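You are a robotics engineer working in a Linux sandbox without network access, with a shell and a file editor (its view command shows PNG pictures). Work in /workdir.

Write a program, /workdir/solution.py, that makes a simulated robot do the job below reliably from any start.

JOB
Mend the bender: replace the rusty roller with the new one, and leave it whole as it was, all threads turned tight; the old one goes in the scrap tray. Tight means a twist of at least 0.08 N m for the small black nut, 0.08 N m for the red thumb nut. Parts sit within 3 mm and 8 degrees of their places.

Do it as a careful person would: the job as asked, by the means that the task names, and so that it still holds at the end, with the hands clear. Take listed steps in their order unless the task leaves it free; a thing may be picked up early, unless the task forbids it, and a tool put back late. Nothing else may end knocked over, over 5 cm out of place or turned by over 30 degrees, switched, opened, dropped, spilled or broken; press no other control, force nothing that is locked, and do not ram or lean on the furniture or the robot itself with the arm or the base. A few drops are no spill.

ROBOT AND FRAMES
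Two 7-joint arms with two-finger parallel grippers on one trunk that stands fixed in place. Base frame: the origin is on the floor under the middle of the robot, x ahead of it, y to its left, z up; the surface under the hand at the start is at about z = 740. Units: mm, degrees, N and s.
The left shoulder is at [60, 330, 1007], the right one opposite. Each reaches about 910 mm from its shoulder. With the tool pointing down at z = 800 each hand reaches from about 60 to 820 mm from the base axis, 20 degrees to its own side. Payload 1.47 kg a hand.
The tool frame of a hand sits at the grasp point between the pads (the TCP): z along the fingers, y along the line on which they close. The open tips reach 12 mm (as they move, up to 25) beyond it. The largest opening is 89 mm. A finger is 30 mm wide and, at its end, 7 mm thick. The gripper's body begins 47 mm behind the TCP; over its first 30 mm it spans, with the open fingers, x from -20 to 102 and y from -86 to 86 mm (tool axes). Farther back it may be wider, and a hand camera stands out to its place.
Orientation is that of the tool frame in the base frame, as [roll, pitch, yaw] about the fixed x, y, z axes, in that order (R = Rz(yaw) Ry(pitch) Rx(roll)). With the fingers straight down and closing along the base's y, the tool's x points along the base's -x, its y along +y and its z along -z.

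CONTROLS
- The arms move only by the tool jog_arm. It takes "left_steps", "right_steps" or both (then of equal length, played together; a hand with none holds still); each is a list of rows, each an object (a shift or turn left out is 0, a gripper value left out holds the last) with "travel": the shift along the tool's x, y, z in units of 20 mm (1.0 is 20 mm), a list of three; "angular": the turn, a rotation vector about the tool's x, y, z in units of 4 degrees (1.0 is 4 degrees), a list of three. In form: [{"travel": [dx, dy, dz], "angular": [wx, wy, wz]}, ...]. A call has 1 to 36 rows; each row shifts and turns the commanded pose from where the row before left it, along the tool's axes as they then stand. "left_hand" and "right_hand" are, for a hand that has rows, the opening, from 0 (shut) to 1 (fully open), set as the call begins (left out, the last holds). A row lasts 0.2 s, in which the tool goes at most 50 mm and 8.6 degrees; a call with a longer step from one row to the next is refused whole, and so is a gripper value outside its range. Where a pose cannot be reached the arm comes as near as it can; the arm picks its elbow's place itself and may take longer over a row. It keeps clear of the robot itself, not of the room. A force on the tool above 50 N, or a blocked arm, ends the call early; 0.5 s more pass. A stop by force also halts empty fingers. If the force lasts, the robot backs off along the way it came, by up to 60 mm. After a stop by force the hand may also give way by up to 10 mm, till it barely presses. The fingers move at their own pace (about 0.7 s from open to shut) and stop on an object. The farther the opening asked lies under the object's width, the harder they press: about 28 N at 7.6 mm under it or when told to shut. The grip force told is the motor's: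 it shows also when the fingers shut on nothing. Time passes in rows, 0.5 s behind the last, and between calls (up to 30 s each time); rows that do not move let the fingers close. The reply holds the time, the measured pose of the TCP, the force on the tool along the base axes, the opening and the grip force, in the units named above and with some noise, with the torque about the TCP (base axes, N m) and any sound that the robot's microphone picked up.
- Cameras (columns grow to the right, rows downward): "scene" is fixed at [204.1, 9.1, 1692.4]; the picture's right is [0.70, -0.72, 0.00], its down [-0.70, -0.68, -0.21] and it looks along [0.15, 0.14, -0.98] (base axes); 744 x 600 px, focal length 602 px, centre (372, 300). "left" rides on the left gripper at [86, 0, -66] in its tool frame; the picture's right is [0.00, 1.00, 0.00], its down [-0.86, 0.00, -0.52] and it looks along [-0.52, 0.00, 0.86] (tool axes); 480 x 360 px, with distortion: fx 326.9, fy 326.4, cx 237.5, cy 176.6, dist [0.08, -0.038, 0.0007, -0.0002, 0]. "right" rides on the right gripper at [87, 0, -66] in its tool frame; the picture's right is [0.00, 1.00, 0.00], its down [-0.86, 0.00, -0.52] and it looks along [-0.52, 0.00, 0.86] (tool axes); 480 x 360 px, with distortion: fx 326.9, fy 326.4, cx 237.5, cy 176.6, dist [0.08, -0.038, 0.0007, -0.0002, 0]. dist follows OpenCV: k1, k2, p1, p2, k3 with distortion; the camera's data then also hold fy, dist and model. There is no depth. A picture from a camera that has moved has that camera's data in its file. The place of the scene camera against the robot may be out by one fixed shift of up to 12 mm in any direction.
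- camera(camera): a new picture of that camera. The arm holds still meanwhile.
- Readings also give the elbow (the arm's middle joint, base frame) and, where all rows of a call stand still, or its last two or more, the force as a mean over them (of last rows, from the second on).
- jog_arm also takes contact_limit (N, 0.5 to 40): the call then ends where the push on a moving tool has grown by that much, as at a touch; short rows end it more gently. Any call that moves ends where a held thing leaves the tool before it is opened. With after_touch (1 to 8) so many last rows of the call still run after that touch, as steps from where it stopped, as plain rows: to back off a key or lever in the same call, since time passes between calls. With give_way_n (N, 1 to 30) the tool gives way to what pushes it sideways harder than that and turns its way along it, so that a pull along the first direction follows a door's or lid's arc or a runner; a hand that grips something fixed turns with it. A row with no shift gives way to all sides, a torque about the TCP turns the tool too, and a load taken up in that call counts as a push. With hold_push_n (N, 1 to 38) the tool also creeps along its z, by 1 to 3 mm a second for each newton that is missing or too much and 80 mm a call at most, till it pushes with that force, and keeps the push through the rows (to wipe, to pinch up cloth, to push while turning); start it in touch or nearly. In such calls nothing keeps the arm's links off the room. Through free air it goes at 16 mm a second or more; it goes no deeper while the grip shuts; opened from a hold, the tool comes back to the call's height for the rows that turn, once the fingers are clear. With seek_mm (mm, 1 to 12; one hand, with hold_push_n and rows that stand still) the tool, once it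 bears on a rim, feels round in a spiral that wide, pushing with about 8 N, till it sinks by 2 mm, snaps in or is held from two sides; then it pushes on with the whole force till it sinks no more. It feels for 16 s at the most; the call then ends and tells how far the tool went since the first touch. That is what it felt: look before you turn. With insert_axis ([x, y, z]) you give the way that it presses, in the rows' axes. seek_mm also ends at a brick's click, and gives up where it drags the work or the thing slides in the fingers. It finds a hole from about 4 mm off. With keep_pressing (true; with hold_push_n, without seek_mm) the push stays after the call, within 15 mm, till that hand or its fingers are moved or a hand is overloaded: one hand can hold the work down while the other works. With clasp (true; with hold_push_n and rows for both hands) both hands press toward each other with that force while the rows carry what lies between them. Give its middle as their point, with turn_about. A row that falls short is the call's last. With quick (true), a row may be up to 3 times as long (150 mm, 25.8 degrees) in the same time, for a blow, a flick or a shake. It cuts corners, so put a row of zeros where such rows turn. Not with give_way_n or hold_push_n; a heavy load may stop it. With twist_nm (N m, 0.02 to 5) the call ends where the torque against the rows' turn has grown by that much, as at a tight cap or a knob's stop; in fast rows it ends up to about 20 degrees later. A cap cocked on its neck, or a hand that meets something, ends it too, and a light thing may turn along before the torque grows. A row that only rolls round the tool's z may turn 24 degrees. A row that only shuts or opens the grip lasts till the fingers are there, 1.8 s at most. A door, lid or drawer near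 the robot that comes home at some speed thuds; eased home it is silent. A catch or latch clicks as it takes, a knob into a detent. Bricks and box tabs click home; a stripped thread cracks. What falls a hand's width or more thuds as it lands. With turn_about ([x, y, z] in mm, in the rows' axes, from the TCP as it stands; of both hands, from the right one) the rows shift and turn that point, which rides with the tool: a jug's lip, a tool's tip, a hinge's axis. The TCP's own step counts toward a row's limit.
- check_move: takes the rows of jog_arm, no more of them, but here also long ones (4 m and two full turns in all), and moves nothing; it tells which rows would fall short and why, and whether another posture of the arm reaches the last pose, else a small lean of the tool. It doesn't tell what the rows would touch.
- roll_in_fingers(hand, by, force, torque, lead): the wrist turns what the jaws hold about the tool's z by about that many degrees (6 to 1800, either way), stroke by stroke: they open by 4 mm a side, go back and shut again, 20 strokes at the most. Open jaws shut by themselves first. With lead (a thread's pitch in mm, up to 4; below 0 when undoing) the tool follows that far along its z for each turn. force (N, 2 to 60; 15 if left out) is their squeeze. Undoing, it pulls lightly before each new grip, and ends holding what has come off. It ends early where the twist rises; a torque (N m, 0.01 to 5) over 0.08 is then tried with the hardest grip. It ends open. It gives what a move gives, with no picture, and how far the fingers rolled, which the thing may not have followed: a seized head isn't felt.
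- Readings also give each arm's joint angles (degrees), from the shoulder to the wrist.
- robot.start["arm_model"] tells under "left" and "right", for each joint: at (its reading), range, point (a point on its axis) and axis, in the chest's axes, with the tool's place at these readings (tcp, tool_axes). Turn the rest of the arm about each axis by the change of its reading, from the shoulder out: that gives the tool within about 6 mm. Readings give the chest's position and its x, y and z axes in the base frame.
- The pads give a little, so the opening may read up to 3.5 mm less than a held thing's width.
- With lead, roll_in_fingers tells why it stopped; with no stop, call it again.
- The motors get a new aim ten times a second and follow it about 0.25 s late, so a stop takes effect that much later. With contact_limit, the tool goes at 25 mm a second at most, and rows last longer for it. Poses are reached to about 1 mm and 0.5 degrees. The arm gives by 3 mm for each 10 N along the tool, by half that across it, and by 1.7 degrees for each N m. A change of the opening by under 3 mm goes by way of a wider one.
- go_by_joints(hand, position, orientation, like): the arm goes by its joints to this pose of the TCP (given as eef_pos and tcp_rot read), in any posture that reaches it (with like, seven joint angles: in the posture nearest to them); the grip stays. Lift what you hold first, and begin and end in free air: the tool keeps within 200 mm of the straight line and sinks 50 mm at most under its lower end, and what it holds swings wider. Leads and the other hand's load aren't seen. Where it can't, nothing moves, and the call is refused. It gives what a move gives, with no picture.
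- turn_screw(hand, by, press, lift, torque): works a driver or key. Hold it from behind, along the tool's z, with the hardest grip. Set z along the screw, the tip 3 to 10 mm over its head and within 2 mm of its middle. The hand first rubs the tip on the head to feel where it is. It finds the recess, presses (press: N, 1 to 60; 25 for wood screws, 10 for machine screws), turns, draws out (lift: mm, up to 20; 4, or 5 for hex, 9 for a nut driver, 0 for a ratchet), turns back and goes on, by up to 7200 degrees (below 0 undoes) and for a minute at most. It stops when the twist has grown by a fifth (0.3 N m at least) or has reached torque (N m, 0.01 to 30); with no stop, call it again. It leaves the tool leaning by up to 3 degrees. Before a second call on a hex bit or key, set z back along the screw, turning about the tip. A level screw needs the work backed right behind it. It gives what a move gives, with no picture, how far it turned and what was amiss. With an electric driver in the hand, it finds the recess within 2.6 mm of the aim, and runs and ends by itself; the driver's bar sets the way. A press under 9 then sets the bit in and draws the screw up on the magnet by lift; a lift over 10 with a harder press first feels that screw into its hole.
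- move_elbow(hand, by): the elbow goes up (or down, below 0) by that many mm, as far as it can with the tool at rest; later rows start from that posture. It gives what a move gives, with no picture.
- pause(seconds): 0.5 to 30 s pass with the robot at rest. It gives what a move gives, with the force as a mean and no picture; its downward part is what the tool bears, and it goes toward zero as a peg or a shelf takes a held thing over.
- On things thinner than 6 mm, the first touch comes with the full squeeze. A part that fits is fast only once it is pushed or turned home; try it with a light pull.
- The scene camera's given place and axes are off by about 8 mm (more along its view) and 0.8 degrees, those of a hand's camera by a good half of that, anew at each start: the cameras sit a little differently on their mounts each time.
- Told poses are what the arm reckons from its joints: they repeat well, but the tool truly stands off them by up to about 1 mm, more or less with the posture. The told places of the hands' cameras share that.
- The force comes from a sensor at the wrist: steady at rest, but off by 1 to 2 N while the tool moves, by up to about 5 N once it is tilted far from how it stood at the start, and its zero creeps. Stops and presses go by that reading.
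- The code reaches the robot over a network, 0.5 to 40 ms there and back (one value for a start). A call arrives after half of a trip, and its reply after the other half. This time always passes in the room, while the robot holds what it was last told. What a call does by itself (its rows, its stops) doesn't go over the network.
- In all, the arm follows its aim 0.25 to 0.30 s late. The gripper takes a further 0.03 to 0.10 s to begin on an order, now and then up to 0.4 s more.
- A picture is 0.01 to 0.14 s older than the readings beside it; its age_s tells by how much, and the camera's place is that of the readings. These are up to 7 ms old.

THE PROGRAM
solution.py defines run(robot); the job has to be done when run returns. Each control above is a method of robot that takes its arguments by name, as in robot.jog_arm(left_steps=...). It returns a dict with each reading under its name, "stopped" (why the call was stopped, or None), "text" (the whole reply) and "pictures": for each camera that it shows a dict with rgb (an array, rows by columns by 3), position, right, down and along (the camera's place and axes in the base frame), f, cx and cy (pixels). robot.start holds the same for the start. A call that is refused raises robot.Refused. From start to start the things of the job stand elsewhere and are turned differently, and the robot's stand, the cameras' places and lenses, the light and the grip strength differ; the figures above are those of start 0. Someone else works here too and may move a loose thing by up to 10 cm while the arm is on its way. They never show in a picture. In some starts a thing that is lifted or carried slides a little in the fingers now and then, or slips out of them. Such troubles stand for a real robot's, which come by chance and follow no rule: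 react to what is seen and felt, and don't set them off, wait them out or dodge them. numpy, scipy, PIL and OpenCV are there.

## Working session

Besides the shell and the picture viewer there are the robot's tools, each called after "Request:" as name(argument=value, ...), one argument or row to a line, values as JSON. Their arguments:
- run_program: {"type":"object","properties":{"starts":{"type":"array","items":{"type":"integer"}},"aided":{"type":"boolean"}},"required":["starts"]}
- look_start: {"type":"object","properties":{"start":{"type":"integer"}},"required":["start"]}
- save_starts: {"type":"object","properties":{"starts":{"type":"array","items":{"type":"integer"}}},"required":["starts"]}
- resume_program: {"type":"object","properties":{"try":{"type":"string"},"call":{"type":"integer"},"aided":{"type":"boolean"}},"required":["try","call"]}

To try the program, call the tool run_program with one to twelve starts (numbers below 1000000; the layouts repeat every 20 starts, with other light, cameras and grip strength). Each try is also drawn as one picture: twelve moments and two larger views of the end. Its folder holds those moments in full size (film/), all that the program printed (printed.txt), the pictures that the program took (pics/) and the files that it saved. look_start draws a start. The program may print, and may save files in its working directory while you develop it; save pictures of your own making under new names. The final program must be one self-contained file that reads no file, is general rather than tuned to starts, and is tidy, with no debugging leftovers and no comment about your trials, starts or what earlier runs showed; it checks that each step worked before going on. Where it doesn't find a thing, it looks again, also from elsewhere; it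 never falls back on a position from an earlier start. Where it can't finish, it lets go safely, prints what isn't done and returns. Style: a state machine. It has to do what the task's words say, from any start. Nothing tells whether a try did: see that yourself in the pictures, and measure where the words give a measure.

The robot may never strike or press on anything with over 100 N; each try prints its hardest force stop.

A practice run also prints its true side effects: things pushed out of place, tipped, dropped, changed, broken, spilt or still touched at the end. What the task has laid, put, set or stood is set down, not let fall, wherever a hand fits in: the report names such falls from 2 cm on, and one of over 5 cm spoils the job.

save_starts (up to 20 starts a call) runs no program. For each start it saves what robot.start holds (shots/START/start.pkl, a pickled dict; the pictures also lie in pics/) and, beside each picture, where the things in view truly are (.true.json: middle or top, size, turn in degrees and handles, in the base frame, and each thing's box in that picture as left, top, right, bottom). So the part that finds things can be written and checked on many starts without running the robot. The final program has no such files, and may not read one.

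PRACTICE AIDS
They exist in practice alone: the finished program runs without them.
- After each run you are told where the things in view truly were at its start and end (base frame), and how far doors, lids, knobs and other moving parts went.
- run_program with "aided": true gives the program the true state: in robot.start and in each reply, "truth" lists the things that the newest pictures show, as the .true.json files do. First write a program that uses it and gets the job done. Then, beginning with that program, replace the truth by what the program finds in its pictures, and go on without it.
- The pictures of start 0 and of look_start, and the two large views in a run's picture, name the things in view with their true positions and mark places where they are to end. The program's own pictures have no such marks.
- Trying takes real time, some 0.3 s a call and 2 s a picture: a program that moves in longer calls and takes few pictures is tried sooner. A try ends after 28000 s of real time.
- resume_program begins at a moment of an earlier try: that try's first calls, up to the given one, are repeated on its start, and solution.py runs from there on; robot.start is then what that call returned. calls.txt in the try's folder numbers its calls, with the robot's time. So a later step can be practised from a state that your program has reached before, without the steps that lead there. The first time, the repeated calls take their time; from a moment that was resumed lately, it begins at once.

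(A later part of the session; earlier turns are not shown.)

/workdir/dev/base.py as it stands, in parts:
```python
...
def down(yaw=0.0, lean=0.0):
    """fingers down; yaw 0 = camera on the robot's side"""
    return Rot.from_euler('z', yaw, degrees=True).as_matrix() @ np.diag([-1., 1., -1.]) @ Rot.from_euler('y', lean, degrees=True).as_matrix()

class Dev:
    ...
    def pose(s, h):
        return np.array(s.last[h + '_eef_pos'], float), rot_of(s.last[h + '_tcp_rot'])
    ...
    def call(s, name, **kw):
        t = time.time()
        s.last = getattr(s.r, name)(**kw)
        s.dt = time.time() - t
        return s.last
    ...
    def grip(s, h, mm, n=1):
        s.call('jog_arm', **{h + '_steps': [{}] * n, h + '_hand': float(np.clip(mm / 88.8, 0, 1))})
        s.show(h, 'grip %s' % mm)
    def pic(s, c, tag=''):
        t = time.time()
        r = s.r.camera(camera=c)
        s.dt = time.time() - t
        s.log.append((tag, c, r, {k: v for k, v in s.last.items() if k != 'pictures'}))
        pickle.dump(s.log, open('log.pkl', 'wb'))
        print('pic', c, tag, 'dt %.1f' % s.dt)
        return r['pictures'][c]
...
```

```bash
cd /workdir; cat > dev/base2.py <<'EOF'
class Dev2(Dev):
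    h = 'right'
    def __init__(s, robot):
        super().__init__(robot)
        s.sync()
    def sync(s):
        s.cp, s.cR = s.pose(s.h); s.k = 1
    def mv(s, p, R=None, grip=None, step=40., turn=8., still=0, tag='', **kw):
        h = s.h
        R = s.cR if R is None else R
        p = np.array(p, float)
        p0 = s.cp
        rows = s.rows(s.cp, s.cR, p, R, step, turn) + [{}] * still
        while rows:
            a = {h + '_steps': rows[:36]}
            if grip is not None:
                a[h + '_hand'] = grip / 88.8
            s.call('jog_arm', **a, **kw)
            rows = rows[36:]
            if s.last['stopped']:
                break
        mp, mR = s.pose(h)
        if s.last['stopped'] and 'lies on the row' in s.last['stopped']:
            u = (p - p0) / np.linalg.norm(p - p0)
            s.cp, s.cR = p0 + u * ((mp - p0) @ u), R
        elif s.last['stopped'] or np.linalg.norm(mp - p) > 2.5 or 'hold_push_n' in kw or 'give_way_n' in kw:
            s.sync()
        else:
            s.cp, s.cR = p, R
            if np.linalg.norm(s.last[h + '_force']) < 2.5:
                s.k = min(s.k + 1, 5)
                s.cp = p + (mp - p) / s.k
                s.cR = R @ Rot.from_rotvec(Rot.from_matrix(R.T @ mR).as_rotvec() / s.k).as_matrix()
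        s.brief('mv %s %s' % (tag, np.round(p, 1)))
    def brief(s, tag):
        L = s.last; h = s.h
        print(tag, 't', L['time_s'], L[h + '_eef_pos'], L[h + '_tcp_rot'], 'F', L[h + '_force'], 'M', L[h + '_moment'], 'op', L[h + '_opening'], L[h + '_finger_force'], (L['stopped'] or '')[:110])
    def tail(s):
        print(s.last['text'].split('chest axes')[1].split('\n', 1)[-1])
    def tr(s, *names):
        s.pic(s.h, ' '.join(names))
        print([(t['name'], t['centre'], t['yaw'], t['tilt'], t['foot_top_z']) for t in s.log[-1][2].get('truth', []) if any(n in t['name'] for n in names)])
EOF
cat > dev/e6.py <<'EOF'
def run(robot):
    d = Dev2(robot)
    h = 'right'
    D = down(0); Q = down(-90); R = down(-41)
    d.mv([392, -86, 880], R, grip=30)
    d.mv([392, -86, 810], R)
    d.mv([392, -86, 792], R, step=6)
    d.grip(h, 0)
    d.mv([392, -86, 880], R, still=3)
    d.tr('new')
    print(d.last['text'])
    for off in ((0, 0), (0.8, 0), (0, 0.8), (1.5, 0), (0, 1.5), (0, 2.2), (0, 3)):
        x, y = 403 + off[0], 70 + off[1]
        d.mv([x, y, 885], Q)
        d.mv([x, y, 875], Q)
        d.mv([x, y, 808], Q, step=4, contact_limit=5, tag=str(off))
        d.call('pause', seconds=0.5); d.brief('pause')
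        if off[1] >= 1.5:
            d.call('jog_arm', right_steps=[{}] * 3, hold_push_n=10, seek_mm=4); d.brief('seek'); d.tail(); d.sync()
            d.tr('new')
            x, y = d.cp[:2]
        d.mv([x, y, 885], Q, step=8)
    x, y = 403, 70
    d.mv([x, y, 885], Q)
    d.mv([x, y, 875], Q)
    d.mv([x, y, 808], Q, step=4, contact_limit=5)
    d.grip(h, 30)
    d.tr('new')
    d.mv([x, y, 880], Q)
EOF
cat dev/base.py dev/base2.py dev/e6.py > solution.py
```

```text
(no output)
```

Request:
resume_program(
  try="runs/006_start0",
  call=157,
  aided=true,
)

```text
start 0: the program ran to its end; ended at 409 s after 53 calls; force stops 0; side effects: none; picture: runs/008_start0/film.png
truly, at the start (base frame, mm): new roller middle [392.0, -86.0, 758.0], turned -131.0 degrees; brass guide roller middle [426.0, 103.0, 767.0], turned -90.0 degrees; brass guide roller middle [426.0, 37.0, 767.0], turned -90.0 degrees; crank middle [403.0, 35.0, 805.0], turned -90.0 degrees; white spacer middle [403.0, 70.0, 802.0], turned -90.0 degrees; small black nut middle [426.0, 103.0, 779.0], turned -90.0 degrees; small black nut middle [426.0, 37.0, 779.0], turned -90.0 degrees; red thumb nut middle [403.0, 70.0, 813.0], turned -90.0 degrees; rusty roller middle [403.0, 70.0, 778.0], turned -90.0 degrees; scrap top [349.0, 266.0, 744.0], turned -125.0 degrees; scrap tray middle [349.0, 266.0, 754.0], turned -125.0 degrees; pick carton middle [403.0, -240.0, 749.0], turned -82.0 degrees; knob carton middle [483.0, -250.0, 752.0], turned -96.0 degrees; pickup carton middle [568.0, -240.0, 753.0], turned -86.0 degrees; wax tin middle [323.0, -250.0, 749.0], turned -90.0 degrees; bender leaflet middle [700.0, 191.0, 873.0], turned -84.0 degrees
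truly, at the end (base frame, mm): new roller middle [403.0, 70.0, 778.0], turned 177.0 degrees; brass guide roller middle [426.0, 103.0, 767.0], turned -90.0 degrees; brass guide roller middle [426.0, 37.0, 767.0], turned -90.0 degrees; crank middle [310.0, -9.0, 760.0], turned -90.0 degrees; white spacer middle [501.0, 19.0, 745.0], turned 51.0 degrees; small black nut middle [426.0, 103.0, 779.0], turned -90.0 degrees; small black nut middle [426.0, 37.0, 779.0], turned -90.0 degrees; red thumb nut middle [501.0, -30.0, 746.0], turned -90.0 degrees; rusty roller middle [471.0, -120.0, 758.0], turned -90.0 degrees; scrap top [349.0, 266.0, 744.0], turned -125.0 degrees; scrap tray middle [349.0, 266.0, 754.0], turned -125.0 degrees; bender leaflet middle [700.0, 191.0, 873.0], turned -84.0 degrees; knob carton middle [483.0, -250.0, 752.0], turned -96.0 degrees; pickup carton middle [568.0, -240.0, 753.0], turned -86.0 degrees
truly, parts that move: blue card box inner wall turns from 90 (shut) to 0 (open) degrees: 0 at the start, 0 to 0 on the way, 0 at the end; blue card box wall top turns from 90 (shut) to 0 (open) degrees: 0 at the start, 0 to 0 on the way, 0 at the end
op 14.1 27.8 stopped in row 3 (right hand): it sank and bears again, or is held from two sides; the commanded pose is now t
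stopped in row 3 (right hand): it sank and bears again, or is held from two sides; the commanded pose is now the measured one
pic right new dt 0.5
[('new roller', [403.0, 71.0, 811.0], 180.0, 3, [792.0, 831.0])]
mv  [402.4  70.6 885. ] t 394.3 [402.9, 71.0, 885.2] [-179.9, 0.2, 89.9] F [-0.2, 0.1, -1.8] M [-0.01, -0.04, 0.0] op 14.1 28.2 
mv  [403.  73. 885.] t 395.0 [402.6, 72.7, 885.5] [-179.9, 0.2, 89.9] F [-0.2, 0.1, -1.9] M [0.0, -0.03, -0.01] op 14.1 27.9 
mv  [403.  73. 875.] t 395.8 [402.9, 73.4, 875.1] [-179.9, 0.2, 89.9] F [-0.2, 0.0, -1.6] M [0.01, -0.02, 0.01] op 14.1 27.8 
mv (0, 3) [403.  73. 808.] t 397.2 [403.1, 73.0, 867.4] [-179.9, 0.2, 89.9] F [0.0, -1.0, -0.9] M [-0.07, 0.01, 0.0] op 14.1 27.8 stopped in row 4 (right hand): the force on the tool changed by as much as was asked; the commanded pose now l
pause t 398.2 [403.1, 73.0, 867.9] [-179.9, 0.2, 89.9] F [-0.4, -0.1, -1.6] M [0.02, -0.06, 0.0] op 14.1 27.6 
seek t 401.9 [402.8, 71.0, 845.6] [179.7, -0.3, 89.9] F [0.0, -0.7, -0.1] M [0.1, -0.05, 0.0] op 14.1 27.6 stopped in row 3 (right hand): it sank and bears again, or is held from two sides; the commanded pose is now t
stopped in row 3 (right hand): it sank and bears again, or is held from two sides; the commanded pose is now the measured one
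pic right new dt 0.5
[('new roller', [403.0, 71.0, 812.0], 180.0, 4, [793.0, 832.0])]
mv  [402.8  71.  885. ] t 403.6 [402.4, 70.5, 885.5] [-179.9, 0.1, 89.9] F [-0.3, -0.1, -1.8] M [0.02, -0.04, 0.0] op 14.1 27.9 
mv  [403.  70. 885.] t 404.3 [403.2, 69.7, 884.8] [-179.9, 0.1, 89.9] F [-0.6, 0.0, -1.6] M [0.0, -0.09, -0.01] op 14.1 27.9 
mv  [403.  70. 875.] t 405.1 [402.7, 70.9, 875.4] [-179.9, 0.1, 89.9] F [-0.2, -0.2, -1.7] M [0.03, -0.03, 0.0] op 14.1 28.0 
mv  [403.  70. 808.] t 407.6 [402.9, 71.0, 845.0] [-179.9, -0.1, 89.9] F [-0.4, 0.4, -2.2] M [0.15, -0.02, 0.0] op 14.1 27.8 stopped in row 10 (right hand): the force on the tool changed by as much as was asked; the commanded pose now 
grip 30 t 408.5 [402.9, 71.1, 845.1] [-179.9, -0.1, 89.9] F [-0.1, -0.2, -0.1] M [0.02, -0.01, 0.0] op 29.6 0.0 J [23.8, 21.6, 27.7, 112.9, -13.0, 48.5, -31.4] stop None []
pic right new dt 0.5
[('new roller', [403.0, 70.0, 778.0], 177.0, 0, [760.0, 796.0])]
mv  [403.  70. 880.] t 409.4 [403.2, 70.1, 879.9] [180.0, -0.1, 89.9] F [-0.1, 0.0, -0.1] M [0.0, -0.01, -0.01] op 29.6 0.0
```

```bash
cd /workdir; cat runs/008_start0/printed.txt | cut -c1-260 | grep -v "^left_"; tail -1 runs/008_start0/calls.txt
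```

```text
mv  [392. -86. 880.] t 345.8 [392.3, -86.4, 880.7] [179.7, 0.0, 139.1] F [-0.2, -0.2, -0.5] M [0.02, -0.03, 0.0] op 29.6 0.0 
mv  [392. -86. 810.] t 346.8 [392.2, -85.5, 810.1] [-179.8, -0.1, 139.1] F [0.0, 0.3, 0.0] M [-0.03, -0.03, 0.01] op 29.6 0.1 
mv  [392. -86. 792.] t 348.2 [392.0, -86.3, 791.8] [-179.8, -0.1, 139.2] F [-0.2, 0.1, 0.1] M [-0.01, -0.04, 0.0] op 29.6 0.1 
grip 0 t 349.1 [392.0, -86.3, 791.8] [-179.9, -0.1, 138.7] F [-0.2, 0.1, -0.2] M [0.0, -0.04, 0.01] op 14.1 27.8 J [10.3, 8.6, 25.4, 140.7, -6.9, 31.9, -97.3] stop None []
mv  [392. -86. 880.] t 350.9 [391.3, -85.5, 879.7] [180.0, 0.0, 138.8] F [-0.2, 0.0, -1.6] M [0.0, -0.04, 0.0] op 14.1 27.7 
pic right new dt 0.6
[('new roller', [391.0, -85.0, 846.0], -131.0, 0, [828.0, 864.0])]
time_s: 350.9
right_eef_pos: [391.3, -85.5, 879.7]
right_tcp_rot: [180.0, 0.0, 138.8]
right_force: [-0.2, 0.0, -1.6]
right_mean force: [-0.4, -0.26, -1.48]
right_moment: [0.0, -0.04, 0.0]
right_opening: 14.1
right_finger_force: 27.7
right_joint angles: [9.6, -4.5, 26.7, 136.9, 2.8, 47.1, -104.5]
right_elbow: [80.1, -303.0, 1302.9]
right joints allow a turn about the tool's z of: [280.0, -70.0]
chest position: [0.1, -0.0, 1006.9]
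chest axes: [[1.0, 0.0, 0.0], [0.0, 1.0, 0.0], [0.0, 0.0, 1.0]]
mv  [403.  70. 885.] t 352.9 [403.5, 69.7, 884.2] [179.7, 0.0, 90.1] F [-0.3, -0.2, -1.8] M [0.05, -0.05, 0.0] op 14.1 28.0 
mv  [403.  70. 875.] t 353.7 [403.8, 70.2, 875.5] [179.7, 0.0, 90.1] F [-0.4, 0.0, -1.8] M [0.0, -0.08, 0.0] op 14.1 27.8 
mv (0, 0) [403.  70. 808.] t 355.6 [403.0, 69.3, 856.9] [179.7, 0.1, 90.1] F [-0.1, 0.2, -1.8] M [-0.03, -0.01, 0.0] op 14.1 27.6 stopped in row 7 (right hand): the force on the tool changed by as much as was asked; the commanded pose now l
pause t 356.6 [403.4, 69.8, 857.2] [179.8, 0.1, 90.1] F [-0.6, -0.1, -0.8] M [-0.05, 0.0, 0.0] op 14.1 27.8 
mv  [403.  70. 885.] t 358.0 [403.4, 69.7, 884.9] [179.7, 0.0, 90.1] F [-0.3, 0.0, -1.8] M [0.01, -0.06, 0.0] op 14.1 27.7 
mv  [403.8  70.  885. ] t 358.8 [404.1, 70.5, 885.3] [179.7, 0.0, 90.1] F [-0.1, 0.2, -1.8] M [-0.02, -0.03, 0.0] op 14.1 27.9 
mv  [403.8  70.  875. ] t 359.6 [404.2, 70.7, 875.2] [-180.0, 0.3, 89.6] F [-0.2, 0.1, -1.7] M [-0.01, -0.03, 0.0] op 14.1 28.1 
mv (0.8, 0) [403.8  70.  808. ] t 361.4 [404.3, 69.8, 857.6] [-180.0, 0.3, 89.6] F [-0.2, -0.3, -1.8] M [0.04, -0.03, 0.0] op 14.1 28.0 stopped in row 7 (right hand): the force on the tool changed by as much as was asked; the commanded pose now l
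pause t 362.5 [404.2, 70.0, 857.1] [-180.0, 0.3, 89.6] F [-0.2, 0.0, -1.9] M [0.0, -0.03, 0.0] op 14.1 27.8 
mv  [403.8  70.  885. ] t 363.9 [403.8, 69.8, 885.4] [-180.0, 0.3, 89.6] F [-0.2, 0.1, -1.7] M [-0.02, -0.04, 0.0] op 14.1 28.0 
mv  [403.   70.8 885. ] t 364.6 [403.1, 70.6, 884.8] [-180.0, 0.3, 89.6] F [-0.5, 0.0, -1.8] M [0.0, -0.08, 0.0] op 14.1 27.4 
mv  [403.   70.8 875. ] t 365.4 [402.7, 71.6, 874.8] [-180.0, -0.1, 90.0] F [-0.3, -0.2, -1.8] M [0.05, -0.04, -0.01] op 14.1 27.5 
mv (0, 0.8) [403.   70.8 808. ] t 367.2 [403.1, 70.5, 856.9] [179.9, -0.1, 89.9] F [-0.3, -0.2, -1.6] M [0.03, -0.05, 0.0] op 14.1 27.7 stopped in row 7 (right hand): the force on the tool changed by as much as was asked; the commanded pose now l
pause t 368.3 [403.4, 70.6, 857.4] [179.9, -0.1, 89.9] F [-0.4, -0.1, -1.7] M [0.02, -0.07, 0.0] op 14.1 27.7 
mv  [403.   70.8 885. ] t 369.6 [403.4, 71.0, 885.3] [179.9, -0.1, 89.9] F [-0.1, 0.2, -1.9] M [-0.03, -0.03, 0.0] op 14.1 27.8 
mv  [404.5  70.  885. ] t 370.4 [404.2, 69.9, 885.5] [179.9, -0.1, 89.9] F [-0.3, -0.1, -1.9] M [0.02, -0.05, 0.0] op 14.1 28.2 
mv  [404.5  70.  875. ] t 371.2 [404.3, 70.4, 875.2] [179.9, -0.1, 89.9] F [-0.5, -0.1, -1.6] M [0.02, -0.09, 0.0] op 14.1 27.8 
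mv (1.5, 0) [404.5  70.  808. ] t 373.1 [403.8, 70.5, 856.6] [-180.0, -0.1, 89.9] F [-1.1, 0.2, -1.1] M [-0.01, -0.02, 0.01] op 14.1 27.9 stopped in row 7 (right hand): the force on the tool changed by as much as was asked; the commanded pose now l
pause t 374.2 [404.3, 70.1, 857.2] [179.9, -0.2, 89.9] F [-0.8, 0.7, -1.2] M [0.0, 0.01, 0.0] op 14.1 27.5 
mv  [404.5  70.  885. ] t 375.6 [404.6, 70.1, 885.7] [-179.8, 0.1, 89.9] F [-0.1, 0.1, -1.9] M [-0.01, -0.01, 0.0] op 14.1 28.0 
mv  [403.   71.5 885. ] t 376.3 [402.7, 71.8, 884.7] [-179.8, 0.2, 90.0] F [-0.3, 0.0, -2.0] M [0.01, -0.04, 0.0] op 14.1 27.8 
mv  [403.   71.5 875. ] t 377.2 [402.9, 71.9, 875.5] [180.0, 0.0, 90.0] F [-0.4, 0.2, -1.6] M [-0.02, -0.07, 0.01] op 14.1 28.0 
mv (0, 1.5) [403.   71.5 808. ] t 379.2 [403.4, 71.3, 856.5] [179.9, -0.1, 89.9] F [-0.4, 0.1, -1.7] M [-0.01, -0.07, 0.0] op 14.1 27.7 stopped in row 7 (right hand): the force on the tool changed by as much as was asked; the commanded pose now l
pause t 380.2 [403.4, 71.4, 856.4] [179.9, -0.1, 89.9] F [-0.3, -0.1, -1.1] M [-0.04, -0.05, 0.0] op 14.1 28.1 
seek t 383.3 [402.8, 70.0, 841.3] [180.0, -0.5, 89.9] F [0.3, 0.5, -3.5] M [0.04, -0.02, 0.0] op 14.1 28.0 stopped in row 3 (right hand): it sank and bears again, or is held from two sides; the commanded pose is now t
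stopped in row 3 (right hand): it sank and bears again, or is held from two sides; the commanded pose is now the measured one
pic right new dt 0.8
[('new roller', [403.0, 70.0, 808.0], 180.0, 2, [789.0, 827.0])]
mv  [402.8  70.  885. ] t 385.1 [402.9, 70.3, 887.2] [180.0, 0.2, 89.9] F [-0.4, 0.1, -1.9] M [-0.01, -0.07, 0.0] op 14.1 27.7 
mv  [403.   72.2 885. ] t 385.8 [403.1, 72.0, 885.7] [180.0, 0.1, 89.9] F [-0.3, -0.2, -1.8] M [0.03, -0.05, 0.0] op 14.1 28.2 
mv  [403.   72.2 875. ] t 386.6 [402.6, 72.6, 875.5] [180.0, 0.2, 89.9] F [-0.4, -0.1, -1.6] M [0.02, -0.06, 0.0] op 14.1 28.0 
mv (0, 2.2) [403.   72.2 808. ] t 388.6 [403.1, 72.1, 856.6] [180.0, 0.1, 89.9] F [-0.3, -0.4, -1.9] M [0.01, -0.05, 0.0] op 14.1 28.0 stopped in row 7 (right hand): the force on the tool changed by as much as was asked; the commanded pose now l
pause t 389.6 [403.1, 72.1, 856.7] [180.0, 0.1, 89.9] F [-0.3, -0.1, -1.5] M [0.02, -0.04, 0.0] op 14.1 28.4 
seek t 392.4 [402.4, 70.6, 844.6] [179.6, -0.5, 89.9] F [0.7, 0.4, -2.6] M [0.13, -0.07, 0.0] op 14.1 27.8 stopped in row 3 (right hand): it sank and bears again, or is held from two sides; the commanded pose is now t
stopped in row 3 (right hand): it sank and bears again, or is held from two sides; the commanded pose is now the measured one
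pic right new dt 0.5
[('new roller', [403.0, 71.0, 811.0], 180.0, 3, [792.0, 831.0])]
mv  [402.4  70.6 885. ] t 394.3 [402.9, 71.0, 885.2] [-179.9, 0.2, 89.9] F [-0.2, 0.1, -1.8] M [-0.01, -0.04, 0.0] op 14.1 28.2 
mv  [403.  73. 885.] t 395.0 [402.6, 72.7, 885.5] [-179.9, 0.2, 89.9] F [-0.2, 0.1, -1.9] M [0.0, -0.03, -0.01] op 14.1 27.9 
mv  [403.  73. 875.] t 395.8 [402.9, 73.4, 875.1] [-179.9, 0.2, 89.9] F [-0.2, 0.0, -1.6] M [0.01, -0.02, 0.01] op 14.1 27.8 
mv (0, 3) [403.  73. 808.] t 397.2 [403.1, 73.0, 867.4] [-179.9, 0.2, 89.9] F [0.0, -1.0, -0.9] M [-0.07, 0.01, 0.0] op 14.1 27.8 stopped in row 4 (right hand): the force on the tool changed by as much as was asked; the commanded pose now l
pause t 398.2 [403.1, 73.0, 867.9] [-179.9, 0.2, 89.9] F [-0.4, -0.1, -1.6] M [0.02, -0.06, 0.0] op 14.1 27.6 
seek t 401.9 [402.8, 71.0, 845.6] [179.7, -0.3, 89.9] F [0.0, -0.7, -0.1] M [0.1, -0.05, 0.0] op 14.1 27.6 stopped in row 3 (right hand): it sank and bears again, or is held from two sides; the commanded pose is now t
stopped in row 3 (right hand): it sank and bears again, or is held from two sides; the commanded pose is now the measured one
pic right new dt 0.5
[('new roller', [403.0, 71.0, 812.0], 180.0, 4, [793.0, 832.0])]
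mv  [402.8  71.  885. ] t 403.6 [402.4, 70.5, 885.5] [-179.9, 0.1, 89.9] F [-0.3, -0.1, -1.8] M [0.02, -0.04, 0.0] op 14.1 27.9 
mv  [403.  70. 885.] t 404.3 [403.2, 69.7, 884.8] [-179.9, 0.1, 89.9] F [-0.6, 0.0, -1.6] M [0.0, -0.09, -0.01] op 14.1 27.9 
mv  [403.  70. 875.] t 405.1 [402.7, 70.9, 875.4] [-179.9, 0.1, 89.9] F [-0.2, -0.2, -1.7] M [0.03, -0.03, 0.0] op 14.1 28.0 
mv  [403.  70. 808.] t 407.6 [402.9, 71.0, 845.0] [-179.9, -0.1, 89.9] F [-0.4, 0.4, -2.2] M [0.15, -0.02, 0.0] op 14.1 27.8 stopped in row 10 (right hand): the force on the tool changed by as much as was asked; the commanded pose now 
grip 30 t 408.5 [402.9, 71.1, 845.1] [-179.9, -0.1, 89.9] F [-0.1, -0.2, -0.1] M [0.02, -0.01, 0.0] op 29.6 0.0 J [23.8, 21.6, 27.7, 112.9, -13.0, 48.5, -31.4] stop None []
pic right new dt 0.5
[('new roller', [403.0, 70.0, 778.0], 177.0, 0, [760.0, 796.0])]
mv  [403.  70. 880.] t 409.4 [403.2, 70.1, 879.9] [180.0, -0.1, 89.9] F [-0.1, 0.0, -0.1] M [0.0, -0.01, -0.01] op 29.6 0.0 
210 409.4 s jog_arm
```

```bash
cd /workdir; cat > dev/e7.py <<'EOF'
def run(robot):
    d = Dev2(robot)
    h = 'right'
    D = down(0); Q = down(-90); R = down(-41)
    for mode, off in (('c', (0, 0)), ('c', (1, 0)), ('c', (0, 1)), ('c', (0, -1)), ('g', (1, 0)), ('g', (0, 1)), ('h', (1, 0)), ('h', (0, 1)), ('c', (0, 0))):
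        d.mv([403, 70, 830], Q, grip=26)
        d.mv([403, 70, 811.5], Q, step=6)
        d.grip(h, 0)
        x0, y0 = d.pose(h)[0][:2]
        d.mv([403, 70, 878], Q, step=8)
        x, y = x0 + off[0], y0 + off[1]
        d.mv([x, y, 885], Q)
        d.mv([x, y, 862], Q, step=6)
        if mode == 'c':
            d.mv([x, y, 809], Q, step=3, contact_limit=20, tag=str(off))
        elif mode == 'g':
            d.mv([x, y, 812], Q, step=2, give_way_n=1, tag='give' + str(off))
        elif mode == 'h':
            d.call('jog_arm', right_steps=[{}] * 25, hold_push_n=15); d.brief('hold'); d.tail(); d.sync()
        d.call('pause', seconds=0.5); d.brief('pause')
        d.tr('new')
        d.grip(h, 26)
        print()
    d.mv([403, 70, 880], Q)
EOF
cat dev/base.py dev/base2.py dev/e7.py > solution.py
```

```text
(no output)
```

Request:
resume_program(
  try="runs/008_start0",
  call=210,
  aided=true,
)

```text
start 0: the program ran to its end; ended at 544 s after 91 calls; force stops 0; side effects: none; picture: runs/009_start0/film.png
truly, at the start (base frame, mm): new roller middle [392.0, -86.0, 758.0], turned -131.0 degrees; brass guide roller middle [426.0, 103.0, 767.0], turned -90.0 degrees; brass guide roller middle [426.0, 37.0, 767.0], turned -90.0 degrees; crank middle [403.0, 35.0, 805.0], turned -90.0 degrees; white spacer middle [403.0, 70.0, 802.0], turned -90.0 degrees; small black nut middle [426.0, 103.0, 779.0], turned -90.0 degrees; small black nut middle [426.0, 37.0, 779.0], turned -90.0 degrees; red thumb nut middle [403.0, 70.0, 813.0], turned -90.0 degrees; rusty roller middle [403.0, 70.0, 778.0], turned -90.0 degrees; scrap top [349.0, 266.0, 744.0], turned -125.0 degrees; scrap tray middle [349.0, 266.0, 754.0], turned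 -125.0 degrees; pick carton middle [403.0, -240.0, 749.0], turned -82.0 degrees; knob carton middle [483.0, -250.0, 752.0], turned -96.0 degrees; pickup carton middle [568.0, -240.0, 753.0], turned -86.0 degrees; wax tin middle [323.0, -250.0, 749.0], turned -90.0 degrees; bender leaflet middle [700.0, 191.0, 873.0], turned -84.0 degrees
truly, at the end (base frame, mm): new roller middle [403.0, 70.0, 778.0], turned -180.0 degrees; brass guide roller middle [426.0, 103.0, 767.0], turned -90.0 degrees; brass guide roller middle [426.0, 37.0, 767.0], turned -90.0 degrees; crank middle [310.0, -9.0, 760.0], turned -90.0 degrees; white spacer middle [501.0, 19.0, 745.0], turned 51.0 degrees; small black nut middle [426.0, 103.0, 779.0], turned -90.0 degrees; small black nut middle [426.0, 37.0, 779.0], turned -90.0 degrees; red thumb nut middle [501.0, -30.0, 746.0], turned -90.0 degrees; rusty roller middle [471.0, -120.0, 758.0], turned -90.0 degrees; scrap top [349.0, 266.0, 744.0], turned -125.0 degrees; scrap tray middle [349.0, 266.0, 754.0], turned -125.0 degrees; bender leaflet middle [700.0, 191.0, 873.0], turned -84.0 degrees; knob carton middle [483.0, -250.0, 752.0], turned -96.0 degrees; pickup carton middle [568.0, -240.0, 753.0], turned -86.0 degrees
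truly, parts that move: blue card box inner wall turns from 90 (shut) to 0 (open) degrees: 0 at the start, 0 to 0 on the way, 0 at the end; blue card box wall top turns from 90 (shut) to 0 (open) degrees: 0 at the start, 0 to 0 on the way, 0 at the end
7, 0.0, 90.1] F [0.0, -0.3, 0.1] M [0.02, 0.0, 0.0] op 14.1 28.0 J [24.6, 25.4, 26.4, 113.9, -15.5, 44.3, -30.0] stop None []
mv  [403.  70. 878.] t 518.1 [403.1, 70.1, 878.3] [-179.8, 0.0, 90.1] F [-0.2, 0.3, -1.6] M [-0.05, -0.03, -0.01] op 14.1 28.2 
mv  [403.   71.5 885. ] t 518.9 [403.4, 71.9, 884.9] [179.9, 0.2, 90.0] F [-0.1, 0.5, -1.7] M [-0.08, -0.03, -0.01] op 14.1 27.7 
mv  [403.   71.5 862. ] t 520.2 [403.2, 71.5, 861.8] [179.8, 0.3, 90.0] F [-0.1, 0.0, -1.6] M [-0.01, -0.02, 0.01] op 14.1 28.0 
hold t 525.8 [403.1, 71.0, 810.8] [-180.0, 0.0, 90.0] F [-6.3, -9.4, 13.0] M [-0.16, 0.07, 0.02] op 14.1 27.4 
: [[1.0, 0.0, 0.0003], [0.0, 1.0, 0.0002], [-0.0003, -0.0002, 1.0]]
pause t 526.8 [403.1, 71.0, 810.8] [-180.0, 0.0, 90.0] F [-6.2, -9.3, 12.9] M [-0.19, 0.07, 0.0] op 14.1 28.2 
pic right new dt 0.5
[('new roller', [403.0, 70.0, 778.0], 180.0, 0, [760.0, 796.0])]
grip 26 t 528.7 [403.1, 71.0, 810.8] [-180.0, 0.0, 90.0] F [0.0, 0.0, -0.1] M [-0.01, -0.01, -0.01] op 25.5 0.0 J [24.7, 25.4, 26.4, 114.0, -15.9, 44.1, -29.6] stop None []

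mv  [403.  70. 830.] t 529.5 [403.1, 70.8, 823.5] [-180.0, 0.0, 90.0] F [-0.1, 0.0, -0.1] M [-0.01, -0.03, 0.0] op 25.5 0.1 
mv  [403.   70.  811.5] t 530.6 [403.2, 70.0, 811.6] [-180.0, 0.1, 90.0] F [-0.1, 0.0, 0.2] M [0.0, -0.03, 0.0] op 25.5 0.1 
grip 0 t 531.6 [402.8, 69.9, 811.4] [-179.9, 0.1, 90.0] F [-1.2, -0.1, 0.0] M [-0.02, -0.03, 0.01] op 14.1 27.7 J [24.6, 25.2, 26.4, 114.1, -15.8, 44.2, -29.8] stop None []
mv  [403.  70. 878.] t 534.0 [402.8, 70.0, 877.4] [-180.0, 0.1, 90.0] F [-0.4, -0.2, -1.8] M [0.03, -0.07, 0.0] op 14.1 27.5 
mv  [402.8  69.9 885. ] t 534.8 [402.9, 69.8, 885.0] [-180.0, 0.0, 90.0] F [-0.4, -0.1, -1.7] M [0.01, -0.06, 0.0] op 14.1 28.0 
mv  [402.8  69.9 862. ] t 536.2 [402.8, 70.2, 861.8] [-180.0, 0.1, 90.0] F [-0.4, 0.1, -1.5] M [-0.02, -0.07, 0.0] op 14.1 28.0 
mv (0, 0) [402.8  69.9 809. ] t 540.3 [403.1, 69.5, 811.4] [179.9, -0.1, 90.0] F [-0.7, -0.9, 2.7] M [-0.07, 0.03, 0.02] op 14.1 27.8 
pause t 541.4 [403.0, 69.5, 811.4] [179.8, -0.1, 90.0] F [-0.5, -0.8, 2.7] M [-0.05, 0.02, 0.02] op 14.1 27.4 
pic right new dt 0.5
[('new roller', [403.0, 70.0, 778.0], -180.0, 0, [760.0, 796.0])]
grip 26 t 543.2 [402.9, 69.4, 811.3] [179.8, -0.2, 90.0] F [-0.3, 0.0, 0.2] M [-0.01, -0.06, 0.0] op 25.5 0.1 J [24.6, 25.0, 26.4, 114.6, -15.8, 43.6, -29.7] stop None []

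mv  [403.  70. 880.] t 544.2 [402.5, 68.9, 880.3] [179.8, -0.2, 90.0] F [-0.1, -0.2, -0.3] M [0.01, -0.03, 0.0] op 25.5 0.1
```

```bash
cd /workdir; cat runs/009_start0/printed.txt | cut -c1-200 | grep -E "^mv (\(|give)|^pause|^\[|^hold|^stopped|^$|grip 0" | sed 's/J \[.*//'; tail -1 runs/009_start0/calls.txt
```

```text
grip 0 t 412.7 [403.1, 70.2, 811.6] [-179.8, -0.2, 89.8] F [-0.8, -0.2, 0.2] M [0.04, 0.01, 0.01] op 14.1 27.9 
mv (0, 0) [403.1  70.2 809. ] t 421.4 [403.0, 70.4, 811.9] [-179.8, -0.1, 90.3] F [-0.9, -0.9, 2.1] M [0.01, -0.03, 0.01] op 14.1 27.7 
pause t 422.4 [403.0, 70.4, 811.9] [-179.8, -0.1, 90.3] F [-0.5, -0.6, 2.5] M [0.01, -0.02, 0.01] op 14.1 27.7 
[('new roller', [403.0, 70.0, 778.0], -180.0, 0, [760.0, 796.0])]

grip 0 t 427.2 [403.1, 70.9, 811.4] [179.9, 0.2, 89.9] F [-1.2, 0.6, 2.1] M [0.04, 0.0, 0.01] op 14.1 28.1 
mv (1, 0) [404.1  70.9 809. ] t 435.9 [403.2, 70.8, 811.5] [180.0, 0.2, 90.0] F [-5.6, -2.6, 3.5] M [0.0, 0.03, 0.0] op 14.1 27.9 
pause t 436.9 [403.2, 70.8, 811.5] [180.0, 0.1, 90.0] F [-5.5, -2.5, 3.4] M [-0.02, 0.05, 0.0] op 14.1 28.1 
[('new roller', [403.0, 70.0, 778.0], -180.0, 1, [760.0, 797.0])]

grip 0 t 442.4 [403.1, 70.1, 810.8] [-180.0, 0.1, 89.9] F [-2.5, -0.1, 0.2] M [-0.01, 0.05, 0.0] op 14.1 27.2 
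mv (0, 1) [403.1  71.1 809. ] t 448.8 [403.1, 70.6, 854.9] [180.0, 0.3, 89.9] F [-1.9, -1.4, -2.4] M [-0.08, 0.07, 0.0] op 14.1 28.1 stopped in row 7 (right hand): the force on the tool changed by as 
pause t 449.8 [403.1, 70.6, 855.0] [180.0, 0.3, 89.9] F [-2.1, -1.6, -2.4] M [-0.12, 0.09, 0.0] op 14.1 28.0 
[('new roller', [403.0, 71.0, 822.0], 180.0, 1, [804.0, 841.0])]

grip 0 t 453.9 [403.0, 70.2, 812.9] [179.9, 0.0, 90.0] F [-2.6, -1.0, 0.5] M [0.0, 0.0, -0.02] op 14.1 27.7 
mv (0, -1) [403.   69.2 809. ] t 462.6 [403.1, 70.0, 812.6] [179.9, 0.0, 90.0] F [-4.2, 0.1, 6.2] M [-0.04, 0.11, -0.01] op 14.1 27.6 
pause t 463.7 [403.1, 70.0, 812.6] [179.9, 0.0, 90.0] F [-4.3, 0.0, 6.1] M [-0.03, 0.09, -0.01] op 14.1 27.9 
[('new roller', [403.0, 70.0, 778.0], 180.0, 0, [760.0, 796.0])]

grip 0 t 468.6 [403.0, 69.7, 811.2] [-179.6, -0.1, 90.0] F [0.0, -0.3, 1.2] M [0.03, -0.1, -0.01] op 14.1 27.8 
mv give(1, 0) [404.   69.7 812. ] t 478.7 [402.9, 69.8, 811.5] [-179.7, 0.0, 90.1] F [0.0, 0.3, -1.2] M [0.02, -0.04, 0.01] op 14.1 27.7 
pause t 479.8 [402.9, 69.8, 811.7] [-179.7, 0.0, 90.1] F [0.0, 0.1, -1.6] M [0.02, -0.03, 0.0] op 14.1 28.2 
[('new roller', [403.0, 70.0, 779.0], -180.0, 1, [760.0, 797.0])]

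grip 0 t 484.1 [402.8, 69.9, 811.7] [-180.0, -0.2, 90.1] F [-0.2, 0.0, 0.2] M [0.02, -0.05, 0.0] op 14.1 28.4 
mv give(0, 1) [402.8  70.9 812. ] t 494.4 [402.5, 70.4, 812.1] [179.8, 0.3, 90.1] F [0.5, 0.8, -1.6] M [0.01, -0.08, 0.0] op 14.1 27.3 
pause t 495.4 [402.4, 70.4, 812.3] [179.7, 0.3, 90.1] F [0.0, 0.2, -1.7] M [0.03, -0.05, 0.0] op 14.1 27.4 
[('new roller', [403.0, 70.0, 779.0], -180.0, 1, [760.0, 797.0])]

grip 0 t 499.6 [402.5, 69.4, 811.3] [-180.0, -0.1, 90.0] F [1.0, 0.0, 0.3] M [0.01, -0.02, 0.01] op 14.1 28.1 
hold t 509.7 [403.0, 69.6, 811.1] [-180.0, -0.2, 90.1] F [-6.3, -3.6, 12.6] M [-0.03, 0.11, 0.0] op 14.1 27.6 
pause t 510.7 [403.0, 69.6, 811.1] [-180.0, -0.2, 90.1] F [-6.4, -3.4, 12.5] M [-0.07, 0.08, 0.01] op 14.1 27.5 
[('new roller', [403.0, 70.0, 778.0], -180.0, 0, [760.0, 796.0])]

grip 0 t 515.7 [403.0, 70.5, 810.9] [-179.7, 0.0, 90.1] F [0.0, -0.3, 0.1] M [0.02, 0.0, 0.0] op 14.1 28.0 
hold t 525.8 [403.1, 71.0, 810.8] [-180.0, 0.0, 90.0] F [-6.3, -9.4, 13.0] M [-0.16, 0.07, 0.02] op 14.1 27.4 
pause t 526.8 [403.1, 71.0, 810.8] [-180.0, 0.0, 90.0] F [-6.2, -9.3, 12.9] M [-0.19, 0.07, 0.0] op 14.1 28.2 
[('new roller', [403.0, 70.0, 778.0], 180.0, 0, [760.0, 796.0])]

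grip 0 t 531.6 [402.8, 69.9, 811.4] [-179.9, 0.1, 90.0] F [-1.2, -0.1, 0.0] M [-0.02, -0.03, 0.01] op 14.1 27.7 
mv (0, 0) [402.8  69.9 809. ] t 540.3 [403.1, 69.5, 811.4] [179.9, -0.1, 90.0] F [-0.7, -0.9, 2.7] M [-0.07, 0.03, 0.02] op 14.1 27.8 
pause t 541.4 [403.0, 69.5, 811.4] [179.8, -0.1, 90.0] F [-0.5, -0.8, 2.7] M [-0.05, 0.02, 0.02] op 14.1 27.4 
[('new roller', [403.0, 70.0, 778.0], -180.0, 0, [760.0, 796.0])]

301 544.2 s jog_arm
```

```bash
cd /workdir; cat > dev/e8.py <<'EOF'
def run(robot):
    d = Dev2(robot)
    h = 'right'
    D = down(0); Q = down(-90); R = down(-41)
    d.mv([310, 11, 880], Q, grip=40)
    d.mv([310, 11, 790], Q)
    d.mv([310, 11, 765.5], Q, step=6)
    d.grip(h, 0)
    d.mv([310, 11, 860], Q, still=3)
    d.tr('crank')
    print(d.last['right_mean force'])
    for off in ((0, 0, 0), (0.7, 0, 0), (-0.7, 0, 0), (0, 0.7, 0), (0, -0.7, 0), (0, 0, 3), (1.3, 0, 0), (0, 1.3, 0), (0, -1.3, 0), (0, 0, 0)):
        Rr = down(-90 + off[2])
        p = np.array([403 + off[0], 70 + off[1], 0]) + Rr @ [-15, 0, 0]
        d.mv(p + [0, 0, 860], Rr)
        d.mv(p + [0, 0, 826], Rr, step=6)
        d.mv(p + [0, 0, 810], Rr, step=1.5, contact_limit=6, tag=str(off))
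        if d.pose(h)[0][2] > 815:
            try:
                d.mv([*d.cp[:2], 811.5], Rr, step=1, give_way_n=1, contact_limit=12, tag='give')
            except robot.Refused as e:
                print('refused', e)
        d.tr('crank', 'new')
        if off != (0, 0, 0) or d.last['time_s'] < 570:
            d.mv([*d.cp[:2], 835], Rr, step=4)
    d.grip(h, 40)
    d.tr('crank', 'new')
    d.mv([403, 55, 870], Q)
    d.mv([501, 19, 870], Q, grip=35)
    d.mv([501, 19, 790], Q)
    d.mv([501, 19, 766.5], Q, step=6)
    d.grip(h, 0)
    d.mv([501, 19, 860], Q)
    d.tr('spacer')
    for off in ((0, 0), (1, 0), (0, 1), (0, -1), (0, 0)):
        p = np.array([403 + off[0], 70 + off[1], 0])
        d.mv(p + [0, 0, 860], Q)
        d.mv(p + [0, 0, 848], Q, step=6)
        d.mv(p + [0, 0, 821], Q, step=2, contact_limit=6, tag=str(off))
        if d.pose(h)[0][2] > 826:
            d.mv([*d.cp[:2], 823], Q, step=1, give_way_n=1, contact_limit=12, tag='give')
        d.tr('crank', 'spacer')
    d.grip(h, 35)
    d.tr('crank', 'spacer')
    d.mv([403, 70, 870], Q)
    d.mv([501, -30, 870], Q, grip=40)
    d.mv([501, -30, 790], Q)
    d.mv([501, -30, 767], Q, step=6)
    d.grip(h, 0)
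    d.mv([501, -30, 860], Q)
    d.tr('red')
    for off in ((0, 0), (0.6, 0), (0, 0.6), (0, -0.6), (1.2, 0), (0, 1.2), (0, 0)):
        p = np.array([403 + off[0], 70 + off[1], 0])
        d.mv(p + [0, 0, 860], Q)
        d.mv(p + [0, 0, 850], Q, step=4)
        d.mv(p + [0, 0, 830], Q, step=1, contact_limit=4, tag=str(off))
        d.tr('red')
EOF
cat dev/base.py dev/base2.py dev/e8.py > solution.py
```

```text
(no output)
```

Request:
resume_program(
  try="runs/009_start0",
  call=301,
  aided=true,
)

```text
start 0: the program ran to its end; ended at 715 s after 132 calls; force stops 0; side effects: fb top nut is still touched; picture: runs/010_start0/film.png
truly, at the start (base frame, mm): new roller middle [392.0, -86.0, 758.0], turned -131.0 degrees; brass guide roller middle [426.0, 103.0, 767.0], turned -90.0 degrees; brass guide roller middle [426.0, 37.0, 767.0], turned -90.0 degrees; crank middle [403.0, 35.0, 805.0], turned -90.0 degrees; white spacer middle [403.0, 70.0, 802.0], turned -90.0 degrees; small black nut middle [426.0, 103.0, 779.0], turned -90.0 degrees; small black nut middle [426.0, 37.0, 779.0], turned -90.0 degrees; red thumb nut middle [403.0, 70.0, 813.0], turned -90.0 degrees; rusty roller middle [403.0, 70.0, 778.0], turned -90.0 degrees; scrap top [349.0, 266.0, 744.0], turned -125.0 degrees; scrap tray middle [349.0, 266.0, 754.0], turned -125.0 degrees; pick carton middle [403.0, -240.0, 749.0], turned -82.0 degrees; knob carton middle [483.0, -250.0, 752.0], turned -96.0 degrees; pickup carton middle [568.0, -240.0, 753.0], turned -86.0 degrees; wax tin middle [323.0, -250.0, 749.0], turned -90.0 degrees; bender leaflet middle [700.0, 191.0, 873.0], turned -84.0 degrees
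truly, at the end (base frame, mm): new roller middle [403.0, 70.0, 778.0], turned -179.0 degrees; brass guide roller middle [426.0, 103.0, 767.0], turned -90.0 degrees; brass guide roller middle [426.0, 37.0, 767.0], turned -90.0 degrees; crank middle [404.0, 35.0, 805.0], turned -89.0 degrees; white spacer middle [403.0, 70.0, 802.0], turned 53.0 degrees; small black nut middle [426.0, 103.0, 779.0], turned -90.0 degrees; small black nut middle [426.0, 37.0, 779.0], turned -90.0 degrees; red thumb nut middle [403.0, 71.0, 824.0], turned -90.0 degrees; rusty roller middle [471.0, -120.0, 758.0], turned -90.0 degrees; scrap top [349.0, 266.0, 744.0], turned -125.0 degrees; scrap tray middle [349.0, 266.0, 754.0], turned -125.0 degrees; bender leaflet middle [700.0, 191.0, 873.0], turned -84.0 degrees; knob carton middle [483.0, -250.0, 752.0], turned -96.0 degrees; pickup carton middle [568.0, -240.0, 753.0], turned -86.0 degrees
truly, parts that move: blue card box inner wall turns from 90 (shut) to 0 (open) degrees: 0 at the start, 0 to 0 on the way, 0 at the end; blue card box wall top turns from 90 (shut) to 0 (open) degrees: 0 at the start, 0 to 0 on the way, 0 at the end
 changed by as much as was asked; the commanded pose now 
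pic right red dt 0.5
[('red thumb nut', [403.0, 72.0, 825.0], -90.0, 0, [818.0, 832.0])]
mv  [403.   69.4 860. ] t 697.9 [402.5, 69.2, 859.6] [179.9, 0.1, 89.9] F [0.0, -0.2, -0.4] M [0.02, -0.01, 0.0] op 26.6 27.9 
mv  [403.   69.4 850. ] t 699.0 [402.8, 69.5, 849.8] [179.9, 0.1, 89.9] F [-0.2, 0.1, 0.0] M [-0.01, -0.04, 0.01] op 26.6 28.3 
mv (0, -0.6) [403.   69.4 830. ] t 701.5 [403.1, 69.7, 843.5] [179.9, 0.1, 89.9] F [-0.3, -0.4, 0.2] M [-0.02, -0.03, 0.02] op 26.6 28.0 stopped in row 10 (right hand): the force on the tool changed by as much as was asked; the commanded pose now 
pic right red dt 0.5
[('red thumb nut', [403.0, 71.0, 824.0], -90.0, 0, [817.0, 830.0])]
mv  [404.2  70.  860. ] t 702.3 [404.2, 70.6, 860.4] [179.9, 0.1, 89.9] F [-0.2, 0.0, -0.3] M [0.01, -0.03, 0.01] op 26.6 27.9 
mv  [404.2  70.  850. ] t 703.5 [403.6, 70.2, 849.8] [179.9, 0.1, 89.9] F [-0.2, 0.0, 0.0] M [0.0, -0.02, 0.01] op 26.6 27.8 
mv (1.2, 0) [404.2  70.  830. ] t 705.8 [404.1, 70.2, 844.4] [179.9, 0.1, 89.9] F [-0.4, -0.2, 0.3] M [-0.01, 0.0, 0.02] op 26.6 27.9 stopped in row 9 (right hand): the force on the tool changed by as much as was asked; the commanded pose now l
pic right red dt 0.5
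[('red thumb nut', [404.0, 71.0, 824.0], -90.0, 0, [818.0, 831.0])]
mv  [403.   71.2 860. ] t 706.6 [402.8, 71.4, 860.0] [180.0, 0.2, 90.3] F [0.0, 0.2, -0.4] M [-0.03, -0.01, 0.02] op 26.6 28.2 
mv  [403.   71.2 850. ] t 707.8 [403.4, 71.5, 849.9] [180.0, 0.2, 90.4] F [-0.2, 0.2, -0.2] M [-0.02, -0.03, 0.01] op 26.6 27.1 
mv (0, 1.2) [403.   71.2 830. ] t 710.1 [403.6, 71.6, 845.0] [180.0, 0.2, 90.3] F [-0.5, -0.2, 0.3] M [-0.01, -0.06, 0.02] op 26.6 27.8 stopped in row 9 (right hand): the force on the tool changed by as much as was asked; the commanded pose now l
pic right red dt 0.5
[('red thumb nut', [404.0, 72.0, 825.0], -90.0, 0, [818.0, 832.0])]
mv  [403.  70. 860.] t 710.9 [402.8, 70.1, 859.8] [180.0, 0.2, 90.3] F [0.1, 0.5, -0.4] M [-0.08, 0.01, 0.01] op 26.6 27.7 
mv  [403.  70. 850.] t 712.1 [402.7, 70.1, 849.8] [-179.9, 0.2, 90.3] F [-0.6, 0.1, 0.0] M [-0.01, -0.1, 0.02] op 26.6 27.9 
mv (0, 0) [403.  70. 830.] t 714.6 [402.8, 70.1, 843.7] [180.0, 0.2, 90.3] F [-0.3, -0.3, 0.5] M [-0.01, -0.04, 0.01] op 26.6 28.2 stopped in row 10 (right hand): the force on the tool changed by as much as was asked; the commanded pose now 
pic right red dt 0.5
[('red thumb nut', [403.0, 71.0, 824.0], -90.0, 0, [817.0, 830.0])]
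```

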